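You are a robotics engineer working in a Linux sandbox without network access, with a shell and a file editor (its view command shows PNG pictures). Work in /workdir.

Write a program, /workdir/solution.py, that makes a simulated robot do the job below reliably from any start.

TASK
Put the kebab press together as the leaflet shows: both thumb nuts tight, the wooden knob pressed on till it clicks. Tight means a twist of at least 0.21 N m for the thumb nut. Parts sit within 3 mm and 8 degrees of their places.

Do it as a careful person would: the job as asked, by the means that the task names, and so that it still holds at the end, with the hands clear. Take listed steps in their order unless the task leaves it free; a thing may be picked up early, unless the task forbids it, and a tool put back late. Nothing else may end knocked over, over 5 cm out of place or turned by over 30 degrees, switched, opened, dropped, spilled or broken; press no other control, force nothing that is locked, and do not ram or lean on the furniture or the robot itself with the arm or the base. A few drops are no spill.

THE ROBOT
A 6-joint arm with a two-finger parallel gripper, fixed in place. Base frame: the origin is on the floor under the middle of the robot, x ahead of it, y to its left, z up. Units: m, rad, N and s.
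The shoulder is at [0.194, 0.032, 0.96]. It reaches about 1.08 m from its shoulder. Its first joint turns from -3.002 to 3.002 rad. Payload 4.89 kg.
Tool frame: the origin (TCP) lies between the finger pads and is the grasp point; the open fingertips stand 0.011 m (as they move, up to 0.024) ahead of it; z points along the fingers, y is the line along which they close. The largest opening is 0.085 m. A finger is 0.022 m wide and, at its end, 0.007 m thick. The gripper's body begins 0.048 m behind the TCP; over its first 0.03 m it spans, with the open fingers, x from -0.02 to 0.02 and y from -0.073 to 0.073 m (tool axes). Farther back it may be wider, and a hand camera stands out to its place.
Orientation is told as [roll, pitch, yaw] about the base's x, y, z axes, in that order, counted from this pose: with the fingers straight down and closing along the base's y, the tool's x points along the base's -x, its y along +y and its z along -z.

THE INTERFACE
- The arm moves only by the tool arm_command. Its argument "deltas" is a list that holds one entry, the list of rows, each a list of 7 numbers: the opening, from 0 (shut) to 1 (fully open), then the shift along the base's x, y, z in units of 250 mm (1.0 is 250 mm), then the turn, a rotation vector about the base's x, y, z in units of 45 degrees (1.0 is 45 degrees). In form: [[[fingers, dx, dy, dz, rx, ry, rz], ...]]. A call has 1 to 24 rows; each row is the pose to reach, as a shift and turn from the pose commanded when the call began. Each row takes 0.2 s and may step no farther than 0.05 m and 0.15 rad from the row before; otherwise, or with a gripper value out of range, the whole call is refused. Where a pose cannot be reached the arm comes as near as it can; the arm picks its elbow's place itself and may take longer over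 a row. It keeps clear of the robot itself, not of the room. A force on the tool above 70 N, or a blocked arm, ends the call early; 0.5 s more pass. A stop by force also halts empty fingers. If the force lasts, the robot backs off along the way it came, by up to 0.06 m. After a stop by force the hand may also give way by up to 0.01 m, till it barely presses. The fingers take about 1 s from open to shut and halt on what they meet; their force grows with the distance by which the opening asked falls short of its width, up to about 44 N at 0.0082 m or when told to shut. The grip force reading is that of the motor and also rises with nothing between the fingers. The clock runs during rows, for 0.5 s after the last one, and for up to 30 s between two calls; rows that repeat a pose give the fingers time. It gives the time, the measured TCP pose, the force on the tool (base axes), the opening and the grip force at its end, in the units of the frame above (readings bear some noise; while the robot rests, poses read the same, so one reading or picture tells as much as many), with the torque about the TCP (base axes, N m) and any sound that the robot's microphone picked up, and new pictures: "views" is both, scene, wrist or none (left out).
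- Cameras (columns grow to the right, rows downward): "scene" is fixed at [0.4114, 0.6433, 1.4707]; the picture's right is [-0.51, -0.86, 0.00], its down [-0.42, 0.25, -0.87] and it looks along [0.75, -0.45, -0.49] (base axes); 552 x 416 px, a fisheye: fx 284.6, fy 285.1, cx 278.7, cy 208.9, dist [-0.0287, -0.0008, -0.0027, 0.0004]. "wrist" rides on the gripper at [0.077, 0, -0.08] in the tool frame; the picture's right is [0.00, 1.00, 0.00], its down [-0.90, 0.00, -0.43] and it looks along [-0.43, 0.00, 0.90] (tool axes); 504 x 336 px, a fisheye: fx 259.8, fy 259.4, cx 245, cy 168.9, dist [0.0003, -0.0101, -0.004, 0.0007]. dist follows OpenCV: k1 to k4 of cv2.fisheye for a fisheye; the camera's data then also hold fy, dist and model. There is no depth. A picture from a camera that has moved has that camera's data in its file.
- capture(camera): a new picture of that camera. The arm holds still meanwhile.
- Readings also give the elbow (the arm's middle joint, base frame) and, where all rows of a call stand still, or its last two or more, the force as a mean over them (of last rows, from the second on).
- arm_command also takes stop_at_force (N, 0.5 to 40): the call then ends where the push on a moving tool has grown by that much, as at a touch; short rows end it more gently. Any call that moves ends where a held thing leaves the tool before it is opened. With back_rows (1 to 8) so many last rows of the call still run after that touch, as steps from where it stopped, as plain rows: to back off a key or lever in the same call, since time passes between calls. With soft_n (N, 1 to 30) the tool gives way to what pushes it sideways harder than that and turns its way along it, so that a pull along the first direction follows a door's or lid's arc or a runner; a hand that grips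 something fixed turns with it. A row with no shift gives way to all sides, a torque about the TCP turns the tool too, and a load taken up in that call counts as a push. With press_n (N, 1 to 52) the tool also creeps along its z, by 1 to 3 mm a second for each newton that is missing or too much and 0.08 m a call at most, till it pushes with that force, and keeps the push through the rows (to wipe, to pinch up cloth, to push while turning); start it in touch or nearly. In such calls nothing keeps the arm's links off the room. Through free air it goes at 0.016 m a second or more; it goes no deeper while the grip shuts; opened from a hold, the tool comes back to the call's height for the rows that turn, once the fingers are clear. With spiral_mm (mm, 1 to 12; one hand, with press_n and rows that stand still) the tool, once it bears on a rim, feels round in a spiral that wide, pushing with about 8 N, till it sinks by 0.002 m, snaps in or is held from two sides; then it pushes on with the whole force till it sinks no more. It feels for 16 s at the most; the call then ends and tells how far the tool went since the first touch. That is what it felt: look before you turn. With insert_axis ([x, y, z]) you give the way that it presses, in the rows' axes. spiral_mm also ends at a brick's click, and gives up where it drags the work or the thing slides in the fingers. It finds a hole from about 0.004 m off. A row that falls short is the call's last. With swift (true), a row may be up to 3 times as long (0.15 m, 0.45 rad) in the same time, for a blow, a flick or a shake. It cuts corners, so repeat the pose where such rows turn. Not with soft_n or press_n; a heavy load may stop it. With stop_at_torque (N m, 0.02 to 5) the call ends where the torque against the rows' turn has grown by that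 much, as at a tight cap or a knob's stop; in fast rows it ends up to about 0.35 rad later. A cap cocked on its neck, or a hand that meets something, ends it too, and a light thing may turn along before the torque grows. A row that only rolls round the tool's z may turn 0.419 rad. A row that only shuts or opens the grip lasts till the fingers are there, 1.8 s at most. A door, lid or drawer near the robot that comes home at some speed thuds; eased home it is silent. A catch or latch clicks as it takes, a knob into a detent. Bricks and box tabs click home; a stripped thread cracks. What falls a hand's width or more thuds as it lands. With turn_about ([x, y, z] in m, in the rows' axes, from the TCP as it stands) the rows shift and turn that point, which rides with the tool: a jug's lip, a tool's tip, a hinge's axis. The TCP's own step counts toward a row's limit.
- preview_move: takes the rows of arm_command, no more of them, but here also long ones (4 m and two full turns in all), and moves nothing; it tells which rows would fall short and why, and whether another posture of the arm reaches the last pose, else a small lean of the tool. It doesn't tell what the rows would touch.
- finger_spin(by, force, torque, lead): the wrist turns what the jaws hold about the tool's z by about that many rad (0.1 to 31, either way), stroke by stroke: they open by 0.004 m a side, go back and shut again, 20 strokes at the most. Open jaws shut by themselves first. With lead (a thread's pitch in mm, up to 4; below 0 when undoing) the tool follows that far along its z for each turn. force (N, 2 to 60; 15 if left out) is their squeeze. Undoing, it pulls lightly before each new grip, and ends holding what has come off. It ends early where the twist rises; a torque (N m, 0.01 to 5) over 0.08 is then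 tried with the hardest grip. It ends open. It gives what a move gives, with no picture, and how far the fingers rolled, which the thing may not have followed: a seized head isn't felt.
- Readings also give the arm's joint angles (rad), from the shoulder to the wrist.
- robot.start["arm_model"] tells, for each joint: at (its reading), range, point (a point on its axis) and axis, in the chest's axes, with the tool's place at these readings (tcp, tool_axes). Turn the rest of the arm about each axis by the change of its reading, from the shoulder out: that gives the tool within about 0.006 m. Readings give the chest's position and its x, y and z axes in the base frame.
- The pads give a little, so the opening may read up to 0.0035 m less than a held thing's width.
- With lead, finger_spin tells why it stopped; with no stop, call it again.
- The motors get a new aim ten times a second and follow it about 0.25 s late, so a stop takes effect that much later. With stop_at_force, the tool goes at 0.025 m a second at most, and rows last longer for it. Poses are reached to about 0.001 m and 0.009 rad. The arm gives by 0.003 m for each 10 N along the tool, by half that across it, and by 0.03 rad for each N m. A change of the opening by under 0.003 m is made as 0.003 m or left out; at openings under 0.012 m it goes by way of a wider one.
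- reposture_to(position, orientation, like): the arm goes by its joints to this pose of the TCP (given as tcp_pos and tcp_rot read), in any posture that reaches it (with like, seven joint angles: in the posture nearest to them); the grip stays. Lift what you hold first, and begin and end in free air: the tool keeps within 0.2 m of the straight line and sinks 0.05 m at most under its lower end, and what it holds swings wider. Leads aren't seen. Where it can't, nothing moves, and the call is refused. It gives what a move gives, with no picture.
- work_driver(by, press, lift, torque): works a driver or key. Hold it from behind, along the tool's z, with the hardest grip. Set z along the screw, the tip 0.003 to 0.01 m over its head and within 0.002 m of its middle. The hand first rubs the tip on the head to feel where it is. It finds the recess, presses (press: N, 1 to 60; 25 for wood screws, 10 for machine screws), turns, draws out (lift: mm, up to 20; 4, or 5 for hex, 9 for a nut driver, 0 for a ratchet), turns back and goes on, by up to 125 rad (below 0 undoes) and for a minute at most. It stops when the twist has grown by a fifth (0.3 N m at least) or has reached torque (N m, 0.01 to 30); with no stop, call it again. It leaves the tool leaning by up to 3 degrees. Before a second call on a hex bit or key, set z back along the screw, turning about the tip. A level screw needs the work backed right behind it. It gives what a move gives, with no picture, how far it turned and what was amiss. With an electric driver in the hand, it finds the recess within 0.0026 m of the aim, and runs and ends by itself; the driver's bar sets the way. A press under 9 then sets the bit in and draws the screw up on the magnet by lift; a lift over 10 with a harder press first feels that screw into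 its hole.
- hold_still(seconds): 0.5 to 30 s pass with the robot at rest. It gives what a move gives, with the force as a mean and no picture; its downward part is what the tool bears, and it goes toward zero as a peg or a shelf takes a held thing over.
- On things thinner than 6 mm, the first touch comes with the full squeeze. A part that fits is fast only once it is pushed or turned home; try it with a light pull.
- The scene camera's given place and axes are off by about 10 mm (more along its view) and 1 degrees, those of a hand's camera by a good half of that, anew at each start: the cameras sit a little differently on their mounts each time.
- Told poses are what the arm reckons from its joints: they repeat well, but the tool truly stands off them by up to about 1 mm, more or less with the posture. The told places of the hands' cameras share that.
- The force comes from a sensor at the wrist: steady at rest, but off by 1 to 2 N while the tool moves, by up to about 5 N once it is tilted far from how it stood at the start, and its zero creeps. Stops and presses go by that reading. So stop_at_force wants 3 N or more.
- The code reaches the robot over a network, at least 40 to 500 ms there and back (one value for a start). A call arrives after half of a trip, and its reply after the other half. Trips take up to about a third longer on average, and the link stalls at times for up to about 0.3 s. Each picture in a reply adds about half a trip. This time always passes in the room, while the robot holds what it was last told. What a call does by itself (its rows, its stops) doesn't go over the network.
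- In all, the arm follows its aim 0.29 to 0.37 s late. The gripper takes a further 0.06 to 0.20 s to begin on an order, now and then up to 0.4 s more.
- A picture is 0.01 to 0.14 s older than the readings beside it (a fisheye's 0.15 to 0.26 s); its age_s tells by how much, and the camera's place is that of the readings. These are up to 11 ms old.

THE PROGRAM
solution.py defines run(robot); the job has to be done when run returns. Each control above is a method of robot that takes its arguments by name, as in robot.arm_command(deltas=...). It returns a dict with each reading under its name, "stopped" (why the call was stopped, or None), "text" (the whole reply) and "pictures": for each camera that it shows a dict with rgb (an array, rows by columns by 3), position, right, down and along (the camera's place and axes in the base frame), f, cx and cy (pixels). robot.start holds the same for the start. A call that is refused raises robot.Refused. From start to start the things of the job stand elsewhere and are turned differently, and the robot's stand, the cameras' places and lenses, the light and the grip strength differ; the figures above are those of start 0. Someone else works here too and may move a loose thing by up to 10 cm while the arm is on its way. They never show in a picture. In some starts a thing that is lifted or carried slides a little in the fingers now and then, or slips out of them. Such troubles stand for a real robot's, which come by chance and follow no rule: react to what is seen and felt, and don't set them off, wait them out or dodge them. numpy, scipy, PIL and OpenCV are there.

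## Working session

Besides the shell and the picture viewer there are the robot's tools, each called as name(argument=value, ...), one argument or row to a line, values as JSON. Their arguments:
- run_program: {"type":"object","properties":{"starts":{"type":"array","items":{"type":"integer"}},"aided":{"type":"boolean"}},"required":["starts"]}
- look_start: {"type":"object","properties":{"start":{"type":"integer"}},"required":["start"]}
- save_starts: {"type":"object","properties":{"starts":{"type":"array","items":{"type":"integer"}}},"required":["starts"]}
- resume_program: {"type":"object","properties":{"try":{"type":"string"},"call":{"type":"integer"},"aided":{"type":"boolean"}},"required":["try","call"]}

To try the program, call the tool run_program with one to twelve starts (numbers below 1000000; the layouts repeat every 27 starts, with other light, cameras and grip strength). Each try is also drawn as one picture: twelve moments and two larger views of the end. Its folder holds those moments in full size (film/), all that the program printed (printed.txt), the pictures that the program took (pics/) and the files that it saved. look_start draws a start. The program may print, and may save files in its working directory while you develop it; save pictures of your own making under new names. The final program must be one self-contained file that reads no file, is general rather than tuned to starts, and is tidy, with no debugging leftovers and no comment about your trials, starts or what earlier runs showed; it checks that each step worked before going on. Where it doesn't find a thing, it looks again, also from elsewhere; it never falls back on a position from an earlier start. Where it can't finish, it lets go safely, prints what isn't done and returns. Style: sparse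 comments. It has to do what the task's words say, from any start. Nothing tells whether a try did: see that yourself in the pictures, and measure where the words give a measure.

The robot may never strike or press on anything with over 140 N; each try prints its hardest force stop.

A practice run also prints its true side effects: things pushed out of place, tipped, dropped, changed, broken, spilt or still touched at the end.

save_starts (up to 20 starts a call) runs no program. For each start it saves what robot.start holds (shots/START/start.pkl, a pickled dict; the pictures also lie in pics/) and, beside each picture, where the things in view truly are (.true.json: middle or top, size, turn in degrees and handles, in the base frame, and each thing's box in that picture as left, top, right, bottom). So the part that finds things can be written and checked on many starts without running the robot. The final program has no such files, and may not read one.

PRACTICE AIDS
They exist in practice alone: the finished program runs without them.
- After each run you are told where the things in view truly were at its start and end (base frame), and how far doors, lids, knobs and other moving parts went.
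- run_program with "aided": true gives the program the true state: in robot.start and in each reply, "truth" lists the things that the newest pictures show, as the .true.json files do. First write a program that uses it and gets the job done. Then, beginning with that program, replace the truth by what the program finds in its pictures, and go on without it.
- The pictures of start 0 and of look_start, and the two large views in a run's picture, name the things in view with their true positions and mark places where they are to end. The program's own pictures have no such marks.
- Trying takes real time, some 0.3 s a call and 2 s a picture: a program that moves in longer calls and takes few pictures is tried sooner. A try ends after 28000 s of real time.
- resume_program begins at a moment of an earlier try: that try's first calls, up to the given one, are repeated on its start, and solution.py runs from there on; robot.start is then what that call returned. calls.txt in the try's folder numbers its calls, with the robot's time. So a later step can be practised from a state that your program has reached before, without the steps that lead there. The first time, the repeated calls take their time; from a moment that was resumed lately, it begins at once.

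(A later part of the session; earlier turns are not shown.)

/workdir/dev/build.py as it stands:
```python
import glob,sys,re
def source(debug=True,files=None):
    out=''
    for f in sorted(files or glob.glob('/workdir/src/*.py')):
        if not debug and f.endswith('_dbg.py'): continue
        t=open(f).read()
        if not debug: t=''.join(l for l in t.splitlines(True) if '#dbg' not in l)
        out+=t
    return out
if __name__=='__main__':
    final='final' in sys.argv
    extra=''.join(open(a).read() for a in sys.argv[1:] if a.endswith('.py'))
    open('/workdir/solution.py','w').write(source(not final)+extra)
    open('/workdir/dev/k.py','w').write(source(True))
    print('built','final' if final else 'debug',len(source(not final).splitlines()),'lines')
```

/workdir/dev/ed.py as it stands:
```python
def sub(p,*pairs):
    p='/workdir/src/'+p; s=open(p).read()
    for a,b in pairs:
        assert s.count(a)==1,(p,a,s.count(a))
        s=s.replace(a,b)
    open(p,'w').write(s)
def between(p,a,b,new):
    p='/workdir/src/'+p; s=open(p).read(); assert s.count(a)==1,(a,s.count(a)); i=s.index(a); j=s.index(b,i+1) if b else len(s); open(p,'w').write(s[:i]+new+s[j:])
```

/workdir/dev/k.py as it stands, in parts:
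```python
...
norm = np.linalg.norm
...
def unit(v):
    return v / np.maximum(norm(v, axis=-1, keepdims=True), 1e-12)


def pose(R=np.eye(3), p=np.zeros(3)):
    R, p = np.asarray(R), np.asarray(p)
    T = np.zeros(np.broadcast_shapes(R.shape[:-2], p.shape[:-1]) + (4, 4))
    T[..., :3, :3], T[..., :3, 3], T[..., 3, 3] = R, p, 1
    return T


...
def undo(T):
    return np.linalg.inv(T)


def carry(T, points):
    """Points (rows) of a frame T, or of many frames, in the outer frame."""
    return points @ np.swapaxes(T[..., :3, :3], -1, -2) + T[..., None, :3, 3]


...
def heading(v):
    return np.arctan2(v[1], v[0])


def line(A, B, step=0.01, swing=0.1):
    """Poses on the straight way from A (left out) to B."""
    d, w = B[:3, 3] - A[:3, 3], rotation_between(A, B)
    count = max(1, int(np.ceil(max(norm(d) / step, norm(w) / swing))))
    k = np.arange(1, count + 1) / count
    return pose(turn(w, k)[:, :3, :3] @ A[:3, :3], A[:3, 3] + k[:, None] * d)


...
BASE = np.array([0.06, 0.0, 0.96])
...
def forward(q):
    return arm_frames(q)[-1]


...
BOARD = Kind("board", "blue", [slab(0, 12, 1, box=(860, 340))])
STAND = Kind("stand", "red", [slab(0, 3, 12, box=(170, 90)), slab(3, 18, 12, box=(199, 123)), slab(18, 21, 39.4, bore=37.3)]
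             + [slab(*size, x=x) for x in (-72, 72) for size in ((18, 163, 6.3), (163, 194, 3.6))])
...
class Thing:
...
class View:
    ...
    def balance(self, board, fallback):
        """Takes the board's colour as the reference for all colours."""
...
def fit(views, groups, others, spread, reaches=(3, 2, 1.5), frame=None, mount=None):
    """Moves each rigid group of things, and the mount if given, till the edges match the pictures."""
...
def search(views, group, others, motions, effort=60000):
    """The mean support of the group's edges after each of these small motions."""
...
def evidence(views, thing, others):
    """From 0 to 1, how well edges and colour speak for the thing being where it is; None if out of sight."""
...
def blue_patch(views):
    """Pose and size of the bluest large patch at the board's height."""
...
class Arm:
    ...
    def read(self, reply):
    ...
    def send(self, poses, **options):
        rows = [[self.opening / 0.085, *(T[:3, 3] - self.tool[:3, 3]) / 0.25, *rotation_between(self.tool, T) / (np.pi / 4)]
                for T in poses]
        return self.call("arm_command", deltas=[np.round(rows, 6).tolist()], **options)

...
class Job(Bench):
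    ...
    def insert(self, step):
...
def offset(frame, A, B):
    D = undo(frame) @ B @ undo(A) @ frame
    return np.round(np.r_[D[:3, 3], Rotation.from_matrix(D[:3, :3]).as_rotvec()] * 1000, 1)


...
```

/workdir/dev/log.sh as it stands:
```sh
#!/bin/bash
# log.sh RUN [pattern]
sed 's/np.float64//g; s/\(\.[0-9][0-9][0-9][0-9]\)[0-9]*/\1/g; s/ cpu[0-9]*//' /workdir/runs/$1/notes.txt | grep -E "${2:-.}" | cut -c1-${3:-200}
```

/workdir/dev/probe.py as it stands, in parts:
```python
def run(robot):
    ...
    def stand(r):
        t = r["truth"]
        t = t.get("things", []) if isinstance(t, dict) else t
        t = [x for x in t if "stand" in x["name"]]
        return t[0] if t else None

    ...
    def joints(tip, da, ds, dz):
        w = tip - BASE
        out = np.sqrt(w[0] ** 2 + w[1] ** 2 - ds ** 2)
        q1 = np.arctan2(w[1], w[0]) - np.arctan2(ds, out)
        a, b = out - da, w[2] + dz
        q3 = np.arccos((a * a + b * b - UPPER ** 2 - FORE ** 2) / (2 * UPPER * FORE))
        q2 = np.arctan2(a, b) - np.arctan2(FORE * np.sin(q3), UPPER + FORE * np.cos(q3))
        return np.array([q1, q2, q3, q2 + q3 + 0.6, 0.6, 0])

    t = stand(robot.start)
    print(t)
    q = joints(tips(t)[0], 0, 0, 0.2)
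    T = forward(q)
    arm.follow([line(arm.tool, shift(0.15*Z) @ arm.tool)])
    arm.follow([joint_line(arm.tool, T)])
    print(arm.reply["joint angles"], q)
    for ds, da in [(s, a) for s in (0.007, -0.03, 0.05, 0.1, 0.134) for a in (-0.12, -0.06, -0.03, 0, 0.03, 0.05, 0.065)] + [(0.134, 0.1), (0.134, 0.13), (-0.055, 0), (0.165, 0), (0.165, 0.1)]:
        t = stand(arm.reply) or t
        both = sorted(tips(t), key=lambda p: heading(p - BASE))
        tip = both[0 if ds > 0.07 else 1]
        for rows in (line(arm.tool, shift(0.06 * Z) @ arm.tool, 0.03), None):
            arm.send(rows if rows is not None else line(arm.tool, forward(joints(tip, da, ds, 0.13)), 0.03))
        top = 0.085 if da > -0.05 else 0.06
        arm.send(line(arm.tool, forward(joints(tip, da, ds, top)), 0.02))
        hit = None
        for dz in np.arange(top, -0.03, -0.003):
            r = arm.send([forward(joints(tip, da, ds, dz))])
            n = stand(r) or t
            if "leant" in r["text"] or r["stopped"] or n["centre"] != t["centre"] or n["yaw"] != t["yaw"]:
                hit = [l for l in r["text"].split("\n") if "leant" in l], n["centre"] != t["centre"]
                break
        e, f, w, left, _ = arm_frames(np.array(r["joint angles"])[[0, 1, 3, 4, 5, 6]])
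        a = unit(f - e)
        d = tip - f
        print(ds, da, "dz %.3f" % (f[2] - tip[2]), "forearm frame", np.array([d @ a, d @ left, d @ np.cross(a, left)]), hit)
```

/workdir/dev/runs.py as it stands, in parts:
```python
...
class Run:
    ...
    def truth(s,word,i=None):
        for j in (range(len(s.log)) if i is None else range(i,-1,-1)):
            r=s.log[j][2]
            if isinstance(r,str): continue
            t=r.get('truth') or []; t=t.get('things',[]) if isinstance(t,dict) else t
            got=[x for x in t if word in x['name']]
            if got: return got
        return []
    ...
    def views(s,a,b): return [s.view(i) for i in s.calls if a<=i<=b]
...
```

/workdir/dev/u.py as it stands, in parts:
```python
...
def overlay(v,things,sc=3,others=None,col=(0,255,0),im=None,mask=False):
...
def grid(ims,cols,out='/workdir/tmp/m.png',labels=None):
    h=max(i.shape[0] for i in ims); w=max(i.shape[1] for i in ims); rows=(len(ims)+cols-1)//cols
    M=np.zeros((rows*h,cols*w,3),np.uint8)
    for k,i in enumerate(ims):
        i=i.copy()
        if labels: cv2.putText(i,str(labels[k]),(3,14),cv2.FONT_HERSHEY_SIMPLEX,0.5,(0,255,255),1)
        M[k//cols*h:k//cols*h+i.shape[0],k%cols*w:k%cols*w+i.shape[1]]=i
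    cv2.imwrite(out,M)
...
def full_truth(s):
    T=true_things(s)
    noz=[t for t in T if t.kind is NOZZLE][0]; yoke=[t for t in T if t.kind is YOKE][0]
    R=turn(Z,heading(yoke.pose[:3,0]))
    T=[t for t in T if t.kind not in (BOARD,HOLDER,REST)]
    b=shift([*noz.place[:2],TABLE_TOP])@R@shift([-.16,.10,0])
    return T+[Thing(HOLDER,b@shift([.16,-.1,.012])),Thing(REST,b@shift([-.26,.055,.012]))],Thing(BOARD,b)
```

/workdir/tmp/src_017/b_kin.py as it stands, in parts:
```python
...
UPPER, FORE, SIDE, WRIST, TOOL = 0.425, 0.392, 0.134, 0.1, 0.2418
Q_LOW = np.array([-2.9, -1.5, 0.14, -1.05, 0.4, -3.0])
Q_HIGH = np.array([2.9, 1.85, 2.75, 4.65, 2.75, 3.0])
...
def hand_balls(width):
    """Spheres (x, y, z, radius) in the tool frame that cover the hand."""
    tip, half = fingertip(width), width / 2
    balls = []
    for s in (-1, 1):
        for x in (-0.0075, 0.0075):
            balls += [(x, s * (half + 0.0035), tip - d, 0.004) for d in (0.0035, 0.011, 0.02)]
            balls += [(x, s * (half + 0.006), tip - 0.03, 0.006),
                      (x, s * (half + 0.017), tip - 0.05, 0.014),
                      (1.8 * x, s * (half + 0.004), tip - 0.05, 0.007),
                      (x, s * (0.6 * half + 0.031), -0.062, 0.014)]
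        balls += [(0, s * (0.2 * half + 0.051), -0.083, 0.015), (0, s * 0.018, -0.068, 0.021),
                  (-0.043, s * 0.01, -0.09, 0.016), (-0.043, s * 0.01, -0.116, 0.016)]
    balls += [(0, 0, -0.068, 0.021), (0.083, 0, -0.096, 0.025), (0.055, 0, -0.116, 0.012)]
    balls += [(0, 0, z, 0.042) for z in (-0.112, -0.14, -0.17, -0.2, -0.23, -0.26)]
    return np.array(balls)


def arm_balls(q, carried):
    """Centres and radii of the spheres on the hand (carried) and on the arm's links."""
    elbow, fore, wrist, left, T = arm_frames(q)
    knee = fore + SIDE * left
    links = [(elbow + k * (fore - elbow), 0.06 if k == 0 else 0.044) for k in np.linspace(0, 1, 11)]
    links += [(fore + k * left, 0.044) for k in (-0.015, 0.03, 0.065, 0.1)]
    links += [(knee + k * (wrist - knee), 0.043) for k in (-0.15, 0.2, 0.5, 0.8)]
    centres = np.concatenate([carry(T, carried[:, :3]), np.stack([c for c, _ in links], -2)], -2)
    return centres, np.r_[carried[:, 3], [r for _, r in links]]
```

run_program(
  starts=[0],
  aided=true,
)

```text
start 0: the program crashed; ended at 12 s after 4 calls; force stops 0; side effects: none; picture: runs/023_start0/film.png
truly, at the start (base frame, m): press stand middle [0.753, -0.302, 0.849], turned -90.0 degrees; steel dish middle [0.611, -0.302, 0.764], turned -90.0 degrees; black spacer middle [0.634, -0.131, 0.781], turned 136.0 degrees; black spacer middle [0.585, -0.136, 0.781], turned 95.0 degrees; wide yoke middle [0.822, -0.041, 0.772], turned -90.0 degrees; brass nozzle middle [0.623, -0.462, 0.78], turned -90.0 degrees; steel barrel middle [0.717, -0.473, 0.789], turned -156.0 degrees; white piston middle [0.843, -0.559, 0.814], turned 100.0 degrees; red crossbar middle [0.727, -0.042, 0.773], turned -90.0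 degrees; green collar middle [0.741, -0.169, 0.76], turned -160.0 degrees; thumb nut middle [0.877, -0.363, 0.76], turned 124.0 degrees; thumb nut middle [0.886, -0.479, 0.76], turned 50.0 degrees; wooden knob middle [0.573, -0.595, 0.77], turned 101.0 degrees; white nozzle holder middle [0.623, -0.462, 0.765], turned -90.0 degrees
truly, at the end (base frame, m): press stand middle [0.753, -0.302, 0.849], turned -90.0 degrees; steel dish middle [0.611, -0.302, 0.764], turned -90.0 degrees; black spacer middle [0.634, -0.131, 0.781], turned 136.0 degrees; black spacer middle [0.585, -0.136, 0.781], turned 95.0 degrees; wide yoke middle [0.822, -0.041, 0.772], turned -90.0 degrees; brass nozzle middle [0.623, -0.462, 0.78], turned -90.0 degrees; steel barrel middle [0.717, -0.473, 0.789], turned -156.0 degrees; white piston middle [0.843, -0.559, 0.814], turned 100.0 degrees; red crossbar middle [0.727, -0.042, 0.773], turned -90.0 degrees; green collar middle [0.741, -0.169, 0.76], turned -160.0 degrees; wooden knob middle [0.573, -0.595, 0.77], turned 101.0 degrees; leaflet middle [1.061, -0.227, 0.873], turned -91.0 degrees
{'name': 'press stand', 'centre': [0.753, -0.302, 0.849], 'size': [0.2, 0.124, 0.194], 'yaw': -90.0, 'tilt': 0, 'foot_top_z': [0.752, 0.946]}
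[-0.319, 0.941, 0.0, 0.796, 2.339, 0.599, 0.005] [-0.32   0.941  0.794  2.336  0.6    0.   ]
solution.py:1556: RuntimeWarning: invalid value encountered in arccos
  q3 = np.arccos((a * a + b * b - UPPER ** 2 - FORE ** 2) / (2 * UPPER * FORE))
  r = _umath_linalg.det(a, signature=signature)
Traceback (most recent call last):
  File "solution.py", line 1572, in run
    arm.send(rows if rows is not None else line(arm.tool, forward(joints(tip, da, ds, 0.13)), 0.03))
                                           ~~~~^^^^^^^^^^^^^^^^^^^^^^^^^^^^^^^^^^^^^^^^^^^^^^^^^^^^
  File "solution.py", line 67, in line
    d, w = B[:3, 3] - A[:3, 3], rotation_between(A, B)
                                ~~~~~~~~~~~~~~~~^^^^^^
  File "solution.py", line 58, in rotation_between
    return Rotation.from_matrix(B[:3, :3] @ A[:3, :3].T).as_rotvec()
           ~~~~~~~~~~~~~~~~~~~~^^^^^^^^^^^^^^^^^^^^^^^^^
  File "scipy/spatial/transform/_rotation.pyx", line 1159, in scipy.spatial.transform._rotation.Rotation.from_matrix
numpy.linalg.LinAlgError: SVD did not converge
```

```bash
cd /workdir && sed -i 's/(-0.12, -0.06, -0.03, 0,/(-0.075, -0.05, -0.025, 0,/' dev/probe.py && python3 dev/build.py dev/probe.py
```

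```text
built debug 1535 lines
```

run_program(
  starts=[0],
  aided=true,
)

```text
start 0: the program crashed; ended at 228 s after 239 calls; force stops 0; side effects: press foot is still touched; picture: runs/024_start0/film.png
truly, at the start (base frame, m): press stand middle [0.753, -0.302, 0.849], turned -90.0 degrees; steel dish middle [0.611, -0.302, 0.764], turned -90.0 degrees; black spacer middle [0.634, -0.131, 0.781], turned 136.0 degrees; black spacer middle [0.585, -0.136, 0.781], turned 95.0 degrees; wide yoke middle [0.822, -0.041, 0.772], turned -90.0 degrees; brass nozzle middle [0.623, -0.462, 0.78], turned -90.0 degrees; steel barrel middle [0.717, -0.473, 0.789], turned -156.0 degrees; white piston middle [0.843, -0.559, 0.814], turned 100.0 degrees; red crossbar middle [0.727, -0.042, 0.773], turned -90.0 degrees; green collar middle [0.741, -0.169, 0.76], turned -160.0 degrees; thumb nut middle [0.877, -0.363, 0.76], turned 124.0 degrees; thumb nut middle [0.886, -0.479, 0.76], turned 50.0 degrees; wooden knob middle [0.573, -0.595, 0.77], turned 101.0 degrees; white nozzle holder middle [0.623, -0.462, 0.765], turned -90.0 degrees
truly, at the end (base frame, m): press stand middle [0.757, -0.3, 0.849], turned -92.0 degrees; steel dish middle [0.611, -0.302, 0.764], turned -90.0 degrees; black spacer middle [0.634, -0.131, 0.781], turned 136.0 degrees; black spacer middle [0.585, -0.136, 0.781], turned 95.0 degrees; wide yoke middle [0.822, -0.041, 0.772], turned -90.0 degrees; brass nozzle middle [0.623, -0.462, 0.78], turned -90.0 degrees; steel barrel middle [0.717, -0.473, 0.789], turned -156.0 degrees; white piston middle [0.843, -0.559, 0.814], turned 100.0 degrees; red crossbar middle [0.727, -0.042, 0.773], turned -90.0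 degrees; green collar middle [0.741, -0.169, 0.76], turned -160.0 degrees; white plate rest middle [0.777, -0.042, 0.759], turned -90.0 degrees; leaflet middle [1.084, -0.219, 0.873], turned -97.0 degrees; teal t-shirt middle [1.095, 0.356, 0.768], its own corners (two of the hem, then the upper outer ends) [[1.158, 0.338, 0.742], [1.129, 0.426, 0.742], [1.099, 0.453, 0.741], [1.139, 0.274, 0.741]], the middle of its top edge [0.995, 0.377, 0.742], 20% lying open
t on something, up to 13 N'], False)
0.007 0 dz 0.063 forearm frame [ 0.027  0.007 -0.057] (['the forearm leant on something, up to 14 N'], False)
0.007 0.03 dz 0.061 forearm frame [ 0.055  0.007 -0.04 ] (['the forearm leant on something, up to 22 N'], False)
0.007 0.05 dz 0.051 forearm frame [ 0.069  0.007 -0.017] (['the forearm leant on something, up to 18 N'], False)
0.007 0.065 dz 0.033 forearm frame [0.073 0.007 0.012] (['the forearm leant on something, up to 9 N'], False)
-0.03 -0.075 dz 0.043 forearm frame [-0.067 -0.03  -0.054] (['the forearm leant on something, up to 16 N'], False)
-0.03 -0.05 dz 0.041 forearm frame [-0.037 -0.03  -0.053] (['the forearm leant on something, up to 6 N'], False)
-0.03 -0.025 dz 0.044 forearm frame [-0.008 -0.03  -0.05 ] (['the forearm leant on something, up to 32 N'], False)
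-0.03 0 dz 0.052 forearm frame [ 0.022 -0.03  -0.047] (['the forearm leant on something, up to 24 N'], False)
-0.03 0.03 dz 0.049 forearm frame [ 0.05  -0.03  -0.028] (['the forearm leant on something, up to 13 N'], False)
-0.03 0.05 dz 0.032 forearm frame [ 0.059 -0.03   0.001] (['the forearm leant on something, up to 9 N'], False)
-0.03 0.065 dz -0.029 forearm frame [ 0.031 -0.029  0.064] None
Traceback (most recent call last):
  File "solution.py", line 726, in call
    return self.read(getattr(self.robot, control)(**arguments))
                     ~~~~~~~~~~~~~~~~~~~~~~~~~~~~^^^^^^^^^^^^^
Refused: row 1 steps farther than a row can; nothing moved

The above exception was the direct cause of the following exception:

Traceback (most recent call last):
  File "solution.py", line 1577, in run
    r = arm.send([forward(joints(tip, da, ds, dz))])
  File "solution.py", line 733, in send
    return self.call("arm_command", deltas=[np.round(rows, 6).tolist()], **options)
           ~~~~~~~~~^^^^^^^^^^^^^^^^^^^^^^^^^^^^^^^^^^^^^^^^^^^^^^^^^^^^^^^^^^^^^^^
  File "solution.py", line 728, in call
    raise Trouble(f"a move was refused ({refusal})") from refusal
<run_path>.Trouble: a move was refused (row 1 steps farther than a row can; nothing moved)
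```

```bash
cd /workdir && head -8 runs/024_start0/printed.txt | cut -c1-150; python3 - <<'E'
p='dev/probe.py'; s=open(p).read()
i=s.index('    for ds, da in'); j=s.index('        t = stand(arm.reply) or t')
s=s[:i]+'    for ds, da in [(0.05, 0), (0.08, 0), (0.11, 0), (0.134, 0), (0.16, 0), (0.134, -0.03), (0.134, -0.055), (0.134, 0.03), (0.134, 0.06), (0.134, 0.1), (0.11, 0.1), (0.09, 0.1), (0.134, 0.13), (0.18, 0.1), (0.22, 0.1), (0.26, 0.1), (0.29, 0.1), (0.07, -0.04), (0.07, 0.04)]:\n'+s[j:]
s=s.replace("q2 + q3 + 0.6, 0.6, 0]","q2 + q3, 0.2, 1.57]").replace("tip = both[0 if ds > 0.07 else 1]","tip = both[0]")
s=s.replace("top = 0.085 if da > -0.05 else 0.06","top = 0.12").replace("-0.03, -0.003)","0.0, -0.003)")
s=s.replace("r = arm.send([forward(joints(tip, da, ds, dz))])","r = arm.send(line(arm.tool, forward(joints(tip, da, ds, dz)), 0.02))")
s=s.replace("        print(ds, da,","        print([np.round(x - f, 3) @ np.array([unit((f - BASE) * [1, 1, 0]), left, Z]).T for x in both], ds, da,").replace(', "forearm frame", np.array([d @ a, d @ left, d @ np.cross(a, left)])','')
open(p,'w').write(s)
E
python3 dev/build.py dev/probe.py; python3 - <<'E'
import sys; sys.path.insert(0,'/workdir/dev')
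from u import *
for s in range(27):
    T,B=full_truth(s); st=[t for t in T if t.kind is STAND][0]; w=st.place-BASE
    print(s,'%.2f %.0f'%(norm(w[:2]),np.degrees(heading(st.pose[:3,0])-heading(w))%180),end='; ')
E
```

```text
{'name': 'press stand', 'centre': [0.753, -0.302, 0.849], 'size': [0.2, 0.124, 0.194], 'yaw': -90.0, 'tilt': 0, 'foot_top_z': [0.752, 0.946]}
[-0.321, 0.944, 0.0, 0.787, 2.323, 0.597, -0.005] [-0.32   0.941  0.794  2.336  0.6    0.   ]
0.007 -0.075 dz 0.049 forearm frame [-0.066  0.007 -0.059] (['the forearm leant on something, up to 23 N'], False)
0.007 -0.05 dz 0.047 forearm frame [-0.036  0.007 -0.059] (['the forearm leant on something, up to 12 N'], False)
0.007 -0.025 dz 0.056 forearm frame [-0.003  0.007 -0.061] (['the forearm leant on something, up to 13 N'], False)
0.007 0 dz 0.063 forearm frame [ 0.027  0.007 -0.057] (['the forearm leant on something, up to 14 N'], False)
0.007 0.03 dz 0.061 forearm frame [ 0.055  0.007 -0.04 ] (['the forearm leant on something, up to 22 N'], False)
0.007 0.05 dz 0.051 forearm frame [ 0.069  0.007 -0.017] (['the forearm leant on something, up to 18 N'], False)
built debug 1535 lines
0 0.76 114; 1 0.71 111; 2 0.72 129; 3 0.66 103; 4 0.80 48; 5 0.72 91; 6 0.68 107; 7 0.76 110; 8 0.64 38; 9 0.84 123; 10 0.75 104; 11 0.69 111; 12 0.68 47; 13 0.76 101; 14 0.64 109; 15 0.77 29; 16 0.81 98; 17 0.85 150; 18 0.71 102; 19 0.80 112; 20 0.77 30; 21 0.69 179; 22 0.73 104; 23 0.66 103; 24 0.74 110; 25 0.77 145; 26 0.76 101; 
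```

```bash
cd /workdir && sed -i 's/key=lambda p: heading(p - BASE))/key=lambda p: -norm(p - BASE))/' dev/probe.py && python3 dev/build.py dev/probe.py
```

```text
built debug 1535 lines
```

run_program(
  starts=[21],
  aided=true,
)

```text
start 21: the program ran to its end; ended at 645 s after 524 calls; force stops 2, the hardest at 81 N; side effects: press foot is still touched; picture: runs/025_start21/film.png
truly, at the start (base frame, m): press stand middle [0.693, -0.269, 0.849], turned -24.0 degrees; steel dish middle [0.484, -0.272, 0.764], turned -135.0 degrees; black spacer middle [0.792, 0.033, 0.781], turned 178.0 degrees; black spacer middle [0.521, -0.018, 0.781], turned 168.0 degrees; wide yoke middle [0.726, -0.011, 0.772], turned -88.0 degrees; brass nozzle middle [0.54, -0.437, 0.78], turned -88.0 degrees; steel barrel middle [0.777, -0.44, 0.789], turned -118.0 degrees; white piston middle [0.745, -0.54, 0.814], turned -92.0 degrees; red crossbar middle [0.631, -0.014, 0.773], turned -88.0 degrees; green collar middle [0.466, -0.048, 0.76], turned -109.0 degrees; thumb nut middle [0.616, -0.513, 0.76], turned -85.0 degrees; thumb nut middle [0.627, -0.576, 0.76], turned 13.0 degrees; wooden knob middle [0.485, -0.632, 0.77], turned 35.0 degrees; white plate rest middle [0.681, -0.012, 0.759], turned -88.0 degrees
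truly, at the end (base frame, m): press stand middle [0.693, -0.269, 0.849], turned -24.0 degrees; steel dish middle [0.484, -0.272, 0.764], turned -135.0 degrees; black spacer middle [0.792, 0.033, 0.781], turned 178.0 degrees; black spacer middle [0.52, -0.018, 0.781], turned 168.0 degrees; wide yoke middle [0.726, -0.011, 0.772], turned -88.0 degrees; brass nozzle middle [0.54, -0.437, 0.78], turned -88.0 degrees; steel barrel middle [0.777, -0.44, 0.789], turned -118.0 degrees; white piston middle [0.745, -0.541, 0.814], turned -92.0 degrees; red crossbar middle [0.631, -0.014, 0.773], turned -88.0 degrees; green collar middle [0.465, -0.048, 0.76], turned -109.0 degrees; thumb nut middle [0.616, -0.513, 0.76], turned -85.0 degrees; thumb nut middle [0.627, -0.576, 0.76], turned 13.0 degrees; wooden knob middle [0.485, -0.632, 0.77], turned 35.0 degrees; leaflet middle [1.065, -0.221, 0.873], turned -100.0 degrees; white plate rest middle [0.681, -0.012, 0.759], turned -88.0 degrees; blue prep board middle [0.635, -0.274, 0.746], turned -88.0 degrees
6]}
[-0.4, 0.642, 0.0, 1.33, 1.97, 0.202, 1.567] [-0.4    0.644  1.33   1.974  0.2    1.57 ]
[array([-0.001,  0.049, -0.111]), array([-0.145,  0.042, -0.111])] 0.05 0 dz 0.111 ([], False)
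[array([ 0.001,  0.081, -0.104]), array([-0.142,  0.068, -0.104])] 0.08 0 dz 0.104 ([], False)
[array([-0.001,  0.109, -0.038]), array([-0.143,  0.091, -0.038])] 0.11 0 dz 0.038 (['the forearm leant on something, up to 12 N'], False)
[array([ 0.   ,  0.134, -0.039]), array([-0.142,  0.111, -0.039])] 0.134 0 dz 0.039 (['the forearm leant on something, up to 4 N'], False)
[array([ 0.001,  0.161, -0.028]), array([-0.14 ,  0.133, -0.028])] 0.16 0 dz 0.028 (['the forearm leant on something, up to 20 N'], False)
[array([-0.03 ,  0.135, -0.038]), array([-0.172,  0.111, -0.038])] 0.134 -0.03 dz 0.038 (['the forearm leant on something, up to 20 N'], False)
[array([-0.055,  0.134, -0.034]), array([-0.196,  0.111, -0.034])] 0.134 -0.055 dz 0.034 (['the forearm leant on something, up to 67 N'], False)
[array([ 0.031,  0.134, -0.036]), array([-0.111,  0.111, -0.036])] 0.134 0.03 dz 0.036 (['the forearm leant on something, up to 9 N'], False)
[array([ 0.06 ,  0.134, -0.037]), array([-0.082,  0.112, -0.037])] 0.134 0.06 dz 0.037 (['the wrist leant on something, up to 10 N'], False)
[array([ 0.101,  0.134, -0.038]), array([-0.041,  0.111, -0.038])] 0.134 0.1 dz 0.038 (['the wrist leant on something, up to 4 N'], False)
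[array([ 0.099,  0.111, -0.036]), array([-0.043,  0.092, -0.036])] 0.11 0.1 dz 0.036 (['the wrist leant on something, up to 12 N'], False)
[array([ 0.1  ,  0.09 , -0.029]), array([-0.043,  0.075, -0.029])] 0.09 0.1 dz 0.029 (['the wrist leant on something, up to 23 N'], False)
[array([ 0.13 ,  0.135, -0.038]), array([-0.012,  0.111, -0.038])] 0.134 0.13 dz 0.038 (['the forearm leant on something, up to 19 N'], False)
[array([ 0.099,  0.182, -0.045]), array([-0.04 ,  0.15 , -0.045])] 0.18 0.1 dz 0.045 ([], True)
[array([ 0.099,  0.22 , -0.122]), array([-0.039,  0.181, -0.122])] 0.22 0.1 dz 0.122 ([], True)
[array([ 0.102,  0.26 , -0.08 ]), array([-0.033,  0.213, -0.08 ])] 0.26 0.1 dz 0.080 ([], True)
[array([ 0.101,  0.291, -0.12 ]), array([-0.033,  0.237, -0.12 ])] 0.29 0.1 dz 0.120 ([], True)
[array([-0.04 ,  0.07 , -0.014]), array([-0.184,  0.059, -0.014])] 0.07 -0.04 dz 0.014 (['the forearm leant on something, up to 16 N'], False)
[array([ 0.04 ,  0.071, -0.005]), array([-0.103,  0.059, -0.005])] 0.07 0.04 dz 0.005 (['the forearm leant on something, up to 4 N'], False)
```

```bash
cd /workdir/dev && export OMP_NUM_THREADS=1 OPENBLAS_NUM_THREADS=1; rm -rf ../tmp/src_018; cp -r ../src ../tmp/src_018
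python3 - <<'E'
from ed import *
sub('b_kin.py',("Q_LOW = np.array([-2.9,","Q_LOW = np.array([-1.84,"),
("""    links = [(elbow + k * (fore - elbow), 0.06 if k == 0 else 0.044) for k in np.linspace(0, 1, 11)]
    links += [(fore + k * left, 0.044) for k in (-0.015, 0.03, 0.065, 0.1)]
    links += [(knee + k * (wrist - knee), 0.043) for k in (-0.15, 0.2, 0.5, 0.8)]
""","""    links = [(elbow + k * (fore - elbow) + 0.007 * left, 0.067) for k in np.linspace(0, 1.02, 11)]
    links += [(fore + k * left, 0.044) for k in (0.065, 0.1)]
    links += [(knee + k * (wrist - knee), 0.044) for k in (-0.4, -0.1, 0.2, 0.5, 0.8)]
"""),
("(-0.112, -0.14, -0.17, -0.2, -0.23, -0.26)","(-0.112, -0.14, -0.17, -0.2, -0.225, -0.25, -0.275)"))
E
python3 - <<'E'
from u import *
for s in range(27):
    T,B=full_truth(s); print(s,carry(undo(B.pose),BASE[None])[0,:2].round(2),end='; ')
E
(python3 t9.py $(seq 0 13) > ../tmp/a.txt &  python3 t9.py $(seq 14 26) > ../tmp/b.txt; wait); cat ../tmp/a.txt ../tmp/b.txt
```

```text
0 [-0.3  -0.66]; 1 [-0.26 -0.63]; 2 [ 0.28 -0.58]; 3 [-0.15 -0.62]; 4 [-0.25 -0.66]; 5 [-0.12 -0.67]; 6 [-0.2  -0.62]; 7 [-0.27 -0.69]; 8 [-0.04 -0.58]; 9 [-0.19 -0.72]; 10 [-0.25 -0.62]; 11 [-0.25 -0.62]; 12 [-0.2  -0.56]; 13 [-0.15 -0.72]; 14 [-0.2  -0.58]; 15 [-0.2  -0.66]; 16 [ 0.27 -0.69]; 17 [ 0.36 -0.68]; 18 [-0.14 -0.66]; 19 [-0.3  -0.71]; 20 [-0.25 -0.63]; 21 [-0.29 -0.56]; 22 [-0.18 -0.68]; 23 [-0.15 -0.62]; 24 [-0.25 -0.67]; 25 [-0.3  -0.61]; 26 [-0.15 -0.72]; 0 1s dish 0.4+0.3 p29; mb nut NONE(r0.95 t0)
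1 1s dish 0.4+0.3 p29
2 2s dish 0.4+0.3 p29
3 1s dish 0.4+0.3 p29; spacer NONE(r0.80 t90)
4 1s dish 0.4+0.3 p29
5 1s dish 0.4+0.3 p29
6 1s dish 0.4+0.3 p29
7 1s dish 0.4+0.3 p29; mb nut NONE(r0.96 t0)
8 2s dish 0.4+0.3 p29
9 1s dish 0.4+0.3 p29
10 1s dish 0.4+0.3 p29
11 1s dish 0.4+0.3 p29; mb nut NONE(r0.95 tnan)
12 1s dish 0.4+0.3 p29; knob NONE(r0.87 t180)
13 1s dish 0.4+0.3 p29; mb nut NONE(r0.97 t0)
14 2s dish 0.4+0.3 p29
15 1s dish 0.4+0.3 p29; spacer 1.4+0.4 p60
16 1s dish 0.4+0.3 p29
17 1s dish 0.4+0.3 p29; yoke NONE(r1.00 t0); ossbar 0.2+0.1 p0 cant0.06; mb nut NONE(r0.63 t0)
18 1s dish 0.4+0.3 p29; mb nut NONE(r0.92 t0)
19 1s dish 0.4+0.3 p29
20 1s dish 0.4+0.3 p29; knob NONE(r0.92 t64)
21 1s dish 0.4+0.3 p29
22 1s dish 0.4+0.3 p29
23 1s dish 0.4+0.3 p29; collar 0.9+0.1 p45
24 1s dish 0.4+0.3 p29
25 1s dish 0.4+0.3 p29
26 1s dish 0.4+0.3 p29; spacer NONE(r0.90 t90); knob NONE(r1.04 t180)/workdir/dev/t9.py:16: RuntimeWarning: invalid value encountered in arccos
  if pl is None: out.append(k.name[-6:]+' NONE(r%.2f t%.0f)'%(norm((p.place-BASE)[:2]),np.degrees(np.arccos(p.pose[2,2]))))
```

```bash
cd /workdir && python3 - <<'E'
import glob,re,numpy as np,collections
D=collections.defaultdict(lambda:[[],[]])
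for f in glob.glob('runs/01[78]_*/notes.txt'):
    for l in open(f):
        m=re.search(r'confirm (\S+) ([a-z ]+) \[.*\] t(\d+) err\[(.*)\] tt(\d+)',l)
        if m:
            e=np.linalg.norm(np.array(m[4].split(),float)); D[m[2]][int(e>4)].append(float(m[1]))
for k,(g,b) in D.items(): print(k,len(g),np.sort(g)[:6],np.median(g),'| bad',len(b),np.sort(b)[::-1][:8])
E
cat dev/t8.py; dev/log.sh 018_start17 'drag|stand' 130 | head -12
```

```text
rest 8 [0.33 0.33 0.34 0.34 0.34 0.35] 0.34 | bad 0 []
dish 31 [0.31 0.32 0.32 0.33 0.35 0.35] 0.39 | bad 14 [0.21 0.21 0.21 0.2  0.2  0.18 0.17 0.17]
spacer 91 [0.17 0.21 0.22 0.25 0.26 0.27] 0.57 | bad 4 [0.3  0.02 0.01 0.01]
yoke 61 [0.48 0.49 0.49 0.5  0.5  0.5 ] 0.55 | bad 3 [0.3  0.25 0.05]
nozzle 57 [0.42 0.48 0.49 0.5  0.5  0.5 ] 0.52 | bad 0 []
barrel 61 [0.3  0.33 0.34 0.35 0.37 0.37] 0.42 | bad 3 [0.18 0.05 0.04]
piston 63 [0.18 0.22 0.23 0.29 0.29 0.33] 0.46 | bad 8 [0.5  0.5  0.5  0.5  0.49 0.49 0.49 0.48]
crossbar 69 [0.46 0.48 0.49 0.5  0.51 0.51] 0.57 | bad 0 []
stand 154 [0.11 0.11 0.22 0.23 0.24 0.24] 0.415 | bad 18 [0.31 0.28 0.25 0.25 0.25 0.25 0.25 0.25]
collar 61 [0.38 0.39 0.39 0.39 0.39 0.39] 0.51 | bad 0 []
thumb nut 145 [0.21 0.28 0.29 0.34 0.36 0.36] 0.52 | bad 4 [0.55 0.54 0.01 0.01]
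knob 75 [0.29 0.4  0.43 0.43 0.44 0.44] 0.48 | bad 0 []
from u import *
sel=[int(a) for a in sys.argv[1:]]
for d in SURVEYS:
    s,m,V=survey(d); T,B=full_truth(s); t0=time.time()
    if sel and s not in sel: continue
    at,size=blue_patch(V); b=Thing(BOARD,at)
    for v in V: v.balance(b,None)
    fit(V,[[b]],[],[.02,.02,0,0,0,.05],(20,14,10,7,6,3,3,2,2),mount=m)
    for v in V: v.balance(b,None)
    L=Thing(LEAFLET,b.pose@shift([-0.075,0.265,0])@turn(X,-0.4))
    known=[L]; out=[]
    for k in (STAND,BAR,NOZZLE,COLLAR,NUT,NUT,KNOB,YOKE,SPACER,SPACER,PISTON,DISH,BARREL):
        locate.log.clear(); t1=time.time()
        t,sc=locate(k,V,b,known)
        if t is None: out.append(k.name+' NONE'); continue
        tr=min([x for x in T if x.kind is k] or [t],key=lambda x:norm(x.middle-t.middle))
        e=norm((tr.middle-t.middle)[:2])*1000; tilt=np.degrees(np.arccos(t.pose[2,2].clip(-1,1))); tt=np.degrees(np.arccos(tr.pose[2,2].clip(-1,1)))
        false=[a for a,_,_,x in locate.log if all(norm(x.middle-y.middle)>.012 for y in T if y.kind is k)]
        other=[a for a,_,_,x in locate.log if norm(x.middle-t.middle)<.012 and abs(x.pose[2,2]-t.pose[2,2])>.3]
        out.append('%s %.2f'%(k.name[-6:],sc)+('/f%.2f'%max(false) if false else '')+('/o%.2f'%max(other) if other else '')+(' ERR%.0f'%e if e>4.5 else '')+(' t%.0f(%.0f)'%(tilt,tt) if tilt>1 or tt>1 else '')+(' %.0fs'%(time.time()-t1) if time.time()-t1>2.5 else ''))
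        known.append(t)
        if k is BAR: fit(V,[[x] for x in known[1:]]+[[b]],known,[.003,.003,0,0,0,.02],(4,3,2),mount=m)
    print(s,'%.0fs'%(time.time()-t0),'; '.join(out),flush=True)
[16 47s] locate 0.43 stand [ 0.8696 -0.275   0.849 ] t0 err[ 1.6 -1.   0. ] tt0
[28 111s] stand stand [ 0.8696 -0.275   0.849 ] t0 err[ 1.6 -1.   0. ] tt0
[28 111s] drag [-0.0568  0.0218  0.    ] 0.9561
[32 132s] dragged F[11.0, -17.1, -1.9] M[-0.17, -0.24, -0.27] w0.0127  
[51 186s] confirm 0.2 stand [ 0.8147 -0.2628  0.849 ] t0 err[-12.3  -9.8   0. ] tt0
[57 205s] confirm 0.45 stand [ 0.8283 -0.2535  0.849 ] t0 err[ 1.3 -0.5  0. ] tt0
[106 359s] confirm 0.45 stand [ 0.8283 -0.2534  0.849 ] t0 err[ 1.3 -0.4  0. ] tt0
[112 376s] confirm 0.45 stand [ 0.8283 -0.2535  0.849 ] t0 err[ 1.3 -0.5  0. ] tt0
[187 566s] confirm 0.25 stand [ 0.8303 -0.2601  0.849 ] t0 err[8.3 4.9 0. ] tt0
[193 582s] confirm 0.25 stand [ 0.8302 -0.2607  0.849 ] t0 err[8.2 4.3 0. ] tt0
[193 582s] drag [-0.01   0.004  0.   ] 0.9523
[197 599s] dragged F[17.9, -17.2, -1.0] M[-0.12, 0.21, -0.01] w0.0127  
```

```bash
cd /workdir/dev && export OMP_NUM_THREADS=1 OPENBLAS_NUM_THREADS=1; cat > t14.py <<'E'
"""board-only calibration on the first tour of each run"""
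from runs import *
for name in sorted(os.listdir('/workdir/runs')):
    if name[:3] not in ('016','017','018'): continue
    R=Run(name); true=R.mount.true.copy(); first=R.at('locate')[0]; V=R.views(1,first)
    R.mount.true=R.mount.told.copy()
    at,size=blue_patch(V[:-6][-3:]); b=Thing(BOARD,at)
    for v in V: v.balance(b,R.ref)
    V=V[-7:]
    e0=offset(R.board.pose,R.board.pose,b.pose)
    fit(V,[[b]],[],[.02,.02,0,0,0,.05],(20,14,10,7,6,3,3,2,2),mount=R.mount)
    print(name,'true',offset(R.mount.told,R.mount.told,true),'left',offset(true,true,R.mount.true),'board',e0[[0,1,5]],offset(R.board.pose,R.board.pose,b.pose)[[0,1,5]],round(evidence(V,b,[]),2))
    if name=='018_start9': grid([overlay(v,[b],1.3) for v in V],3)
E
python3 t14.py
```

```text
Traceback (most recent call last):
  File "/workdir/dev/t14.py", line 5, in <module>
    R=Run(name); true=R.mount.true.copy(); first=R.at('locate')[0]; V=R.views(1,first)
  File "/workdir/dev/runs.py", line 6, in __init__
    s.d='/workdir/runs/'+name; s.R=Replay(s.d); s.log=s.R.log; s.notes=open(s.d+'/notes.txt').read().split('\n')
                                                                       ~~~~^^^^^^^^^^^^^^^^^^
FileNotFoundError: [Errno 2] No such file or directory: '/workdir/runs/016_start2/notes.txt'
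```

```bash
cd /workdir/dev && export OMP_NUM_THREADS=1 OPENBLAS_NUM_THREADS=1; ls ../runs/*/notes.txt | tr '\n' ' '; sed -i "s/if name\[:3\] not in ('016','017','018')/if not os.path.exists('\/workdir\/runs\/'+name+'\/notes.txt') or name[:3]>'018'/" t14.py; python3 t14.py
```

```text
../runs/017_start12/notes.txt ../runs/017_start17/notes.txt ../runs/017_start20/notes.txt ../runs/017_start3/notes.txt ../runs/017_start7/notes.txt ../runs/017_start9/notes.txt ../runs/018_start11/notes.txt ../runs/018_start14/notes.txt ../runs/018_start16/notes.txt ../runs/018_start17/notes.txt ../runs/018_start4/notes.txt ../runs/018_start6/notes.txt ../runs/018_start8/notes.txt ../runs/018_start9/notes.txt 017_start12 true [ -0.3   1.2  -1.1 -12.1   3.9   7.6] left [ 2.3  1.  -2.1 -0.3 -4.4 -1.3] board [110.  -5.  -0.] [112.1   0.2   1.1] 0.4
017_start17 true [ 0.6  1.4  0.7 -8.3  0.3 -7.9] left [ 0.8  1.3 -0.8  1.3 -1.8 -0.1] board [ 0.   7.1 -0. ] [-0.7  1.   1.1] 0.55
017_start20 true [ -5.3  -6.6   6.5   1.3 -10.4  -0.2] left [ 1.   1.5 -1.3  1.5 -2.   0.6] board [-4.2 22.6 -0. ] [ 2.3 -0.7  0.2] 0.54
017_start3 true [-5.2 -1.8  5.  -2.9 -4.5  6.9] left [ 1.1  0.  -1.9 -1.  -1.5 -0.8] board [-10.  -0.  -0.] [-1.6  1.3  2.1] 0.55
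017_start7 true [ 1.9  1.6 -9.1  3.5 -4.8 -5.1] left [ 0.8  2.  -1.3  2.4 -1.6  0.2] board [3.  0.3 1.6] [0.4 1.1 1.1] 0.56
017_start9 true [ -0.7  -1.    0.7 -19.   17.6   2.2] left [ 7.2  5.   2.2  6.2 -6.3 -0.1] board [  8. -10.  -0.] [-2.   0.8  2.4] 0.54
018_start11 true [ -5.   -1.8   7.2 -14.9   0.   16. ] left [ 0.8  1.8 -1.3  1.9 -1.9 -0.1] board [-5.7 -7.2 12.2] [0.2 0.1 0.3] 0.58
018_start14 true [-1.8 -4.2 -4.2 -3.3  3.7 -8.4] left [ 0.9  1.6 -1.3  1.8 -2.   0.2] board [ -0.   -0.7 -17.5] [-0.3 -0.5  3.3] 0.57
018_start16 true [ 3.7 -4.7  6.3 -8.8  0.1 -4.4] left [ 0.7  0.9 -1.7  0.3 -1.1 -0.7] board [  3.2  -1.7 -10.1] [ 1.  -0.7 -4. ] 0.54
018_start17 true [ 0.6  1.5  0.5 -8.4  0.3 -7.7] left [ 0.7  1.4 -0.6  2.  -1.5 -0.2] board [ 0.   7.1 -0. ] [-0.8  1.   1. ] 0.55
018_start4 true [ 4.6 -0.8  2.1  2.7  6.1  1.6] left [ 1.2 -2.6 -2.7 -5.8 -1.8  0.4] board [10. -6. -0.] [ 0.7 -0.3 -5.9] 0.51
018_start6 true [  1.   -3.3   5.9   1.1  -1.7 -10.5] left [ 0.9 -0.1 -2.6 -1.3 -1.6 -0.2] board [100.   7.  -0.] [105.    1.    9.4] 0.44
018_start8 true [  5.    0.5 -10.1   8.9   5.3  11.4] left [ 0.8  1.3 -1.5  0.9 -1.2 -1. ] board [12.7  3.8 17.5] [-0.7  0.7 -0.3] 0.57
018_start9 true [ 5.3  5.5  5.  -8.4 12.7  2.4] left [-8.9 -6.6 -4.9 -7.5  8.9 -0.5] board [  8. -15.  -0.] [-1.7 -4.4  6.2] 0.42
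```

```bash
cd /workdir/dev && export OMP_NUM_THREADS=1 OPENBLAS_NUM_THREADS=1; python3 - <<'E'
from runs import *
for n in ('017_start12','018_start6','018_start9','018_start4'):
    R=Run(n); print(n,R.truth('board'), [ (i,R.log[i][2]['tcp_pos']) for i in R.calls if i<=R.at('locate')[0]][:3], len([i for i in R.calls if i<=R.at('locate')[0]]))
E
```

```text
017_start12 [{'name': 'blue prep board', 'centre': [0.625, -0.2, 0.746], 'size': [0.86, 0.34, 0.012], 'yaw': -90.0, 'tilt': 0, 'foot_top_z': [0.74, 0.752]}] [(2, [0.5808, -0.3869, 1.073]), (4, [0.5392, 0.0371, 0.9911]), (7, [0.6202, 0.0398, 0.9811])] 7
018_start6 [{'name': 'blue prep board', 'centre': [0.678, -0.2, 0.746], 'size': [0.86, 0.34, 0.012], 'yaw': -90.0, 'tilt': 0, 'foot_top_z': [0.74, 0.752]}] [(2, [0.6951, -0.4212, 1.0726]), (4, [0.6203, 0.0503, 0.9919]), (7, [0.6986, 0.0568, 0.9814])] 7
018_start9 [{'name': 'blue prep board', 'centre': [0.775, -0.192, 0.746], 'size': [0.86, 0.34, 0.012], 'yaw': -90.0, 'tilt': 0, 'foot_top_z': [0.74, 0.752]}] [(2, [0.729, -0.199, 1.073]), (4, [0.6884, 0.047, 0.9921]), (7, [0.7705, 0.0499, 0.9811])] 7
018_start4 [{'name': 'blue prep board', 'centre': [0.721, -0.255, 0.746], 'size': [0.86, 0.34, 0.012], 'yaw': -90.0, 'tilt': 0, 'foot_top_z': [0.74, 0.752]}] [(2, [0.6964, -0.1957, 1.073]), (4, [0.6455, -0.0186, 0.9926]), (7, [0.7227, -0.014, 0.9814])] 7
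```

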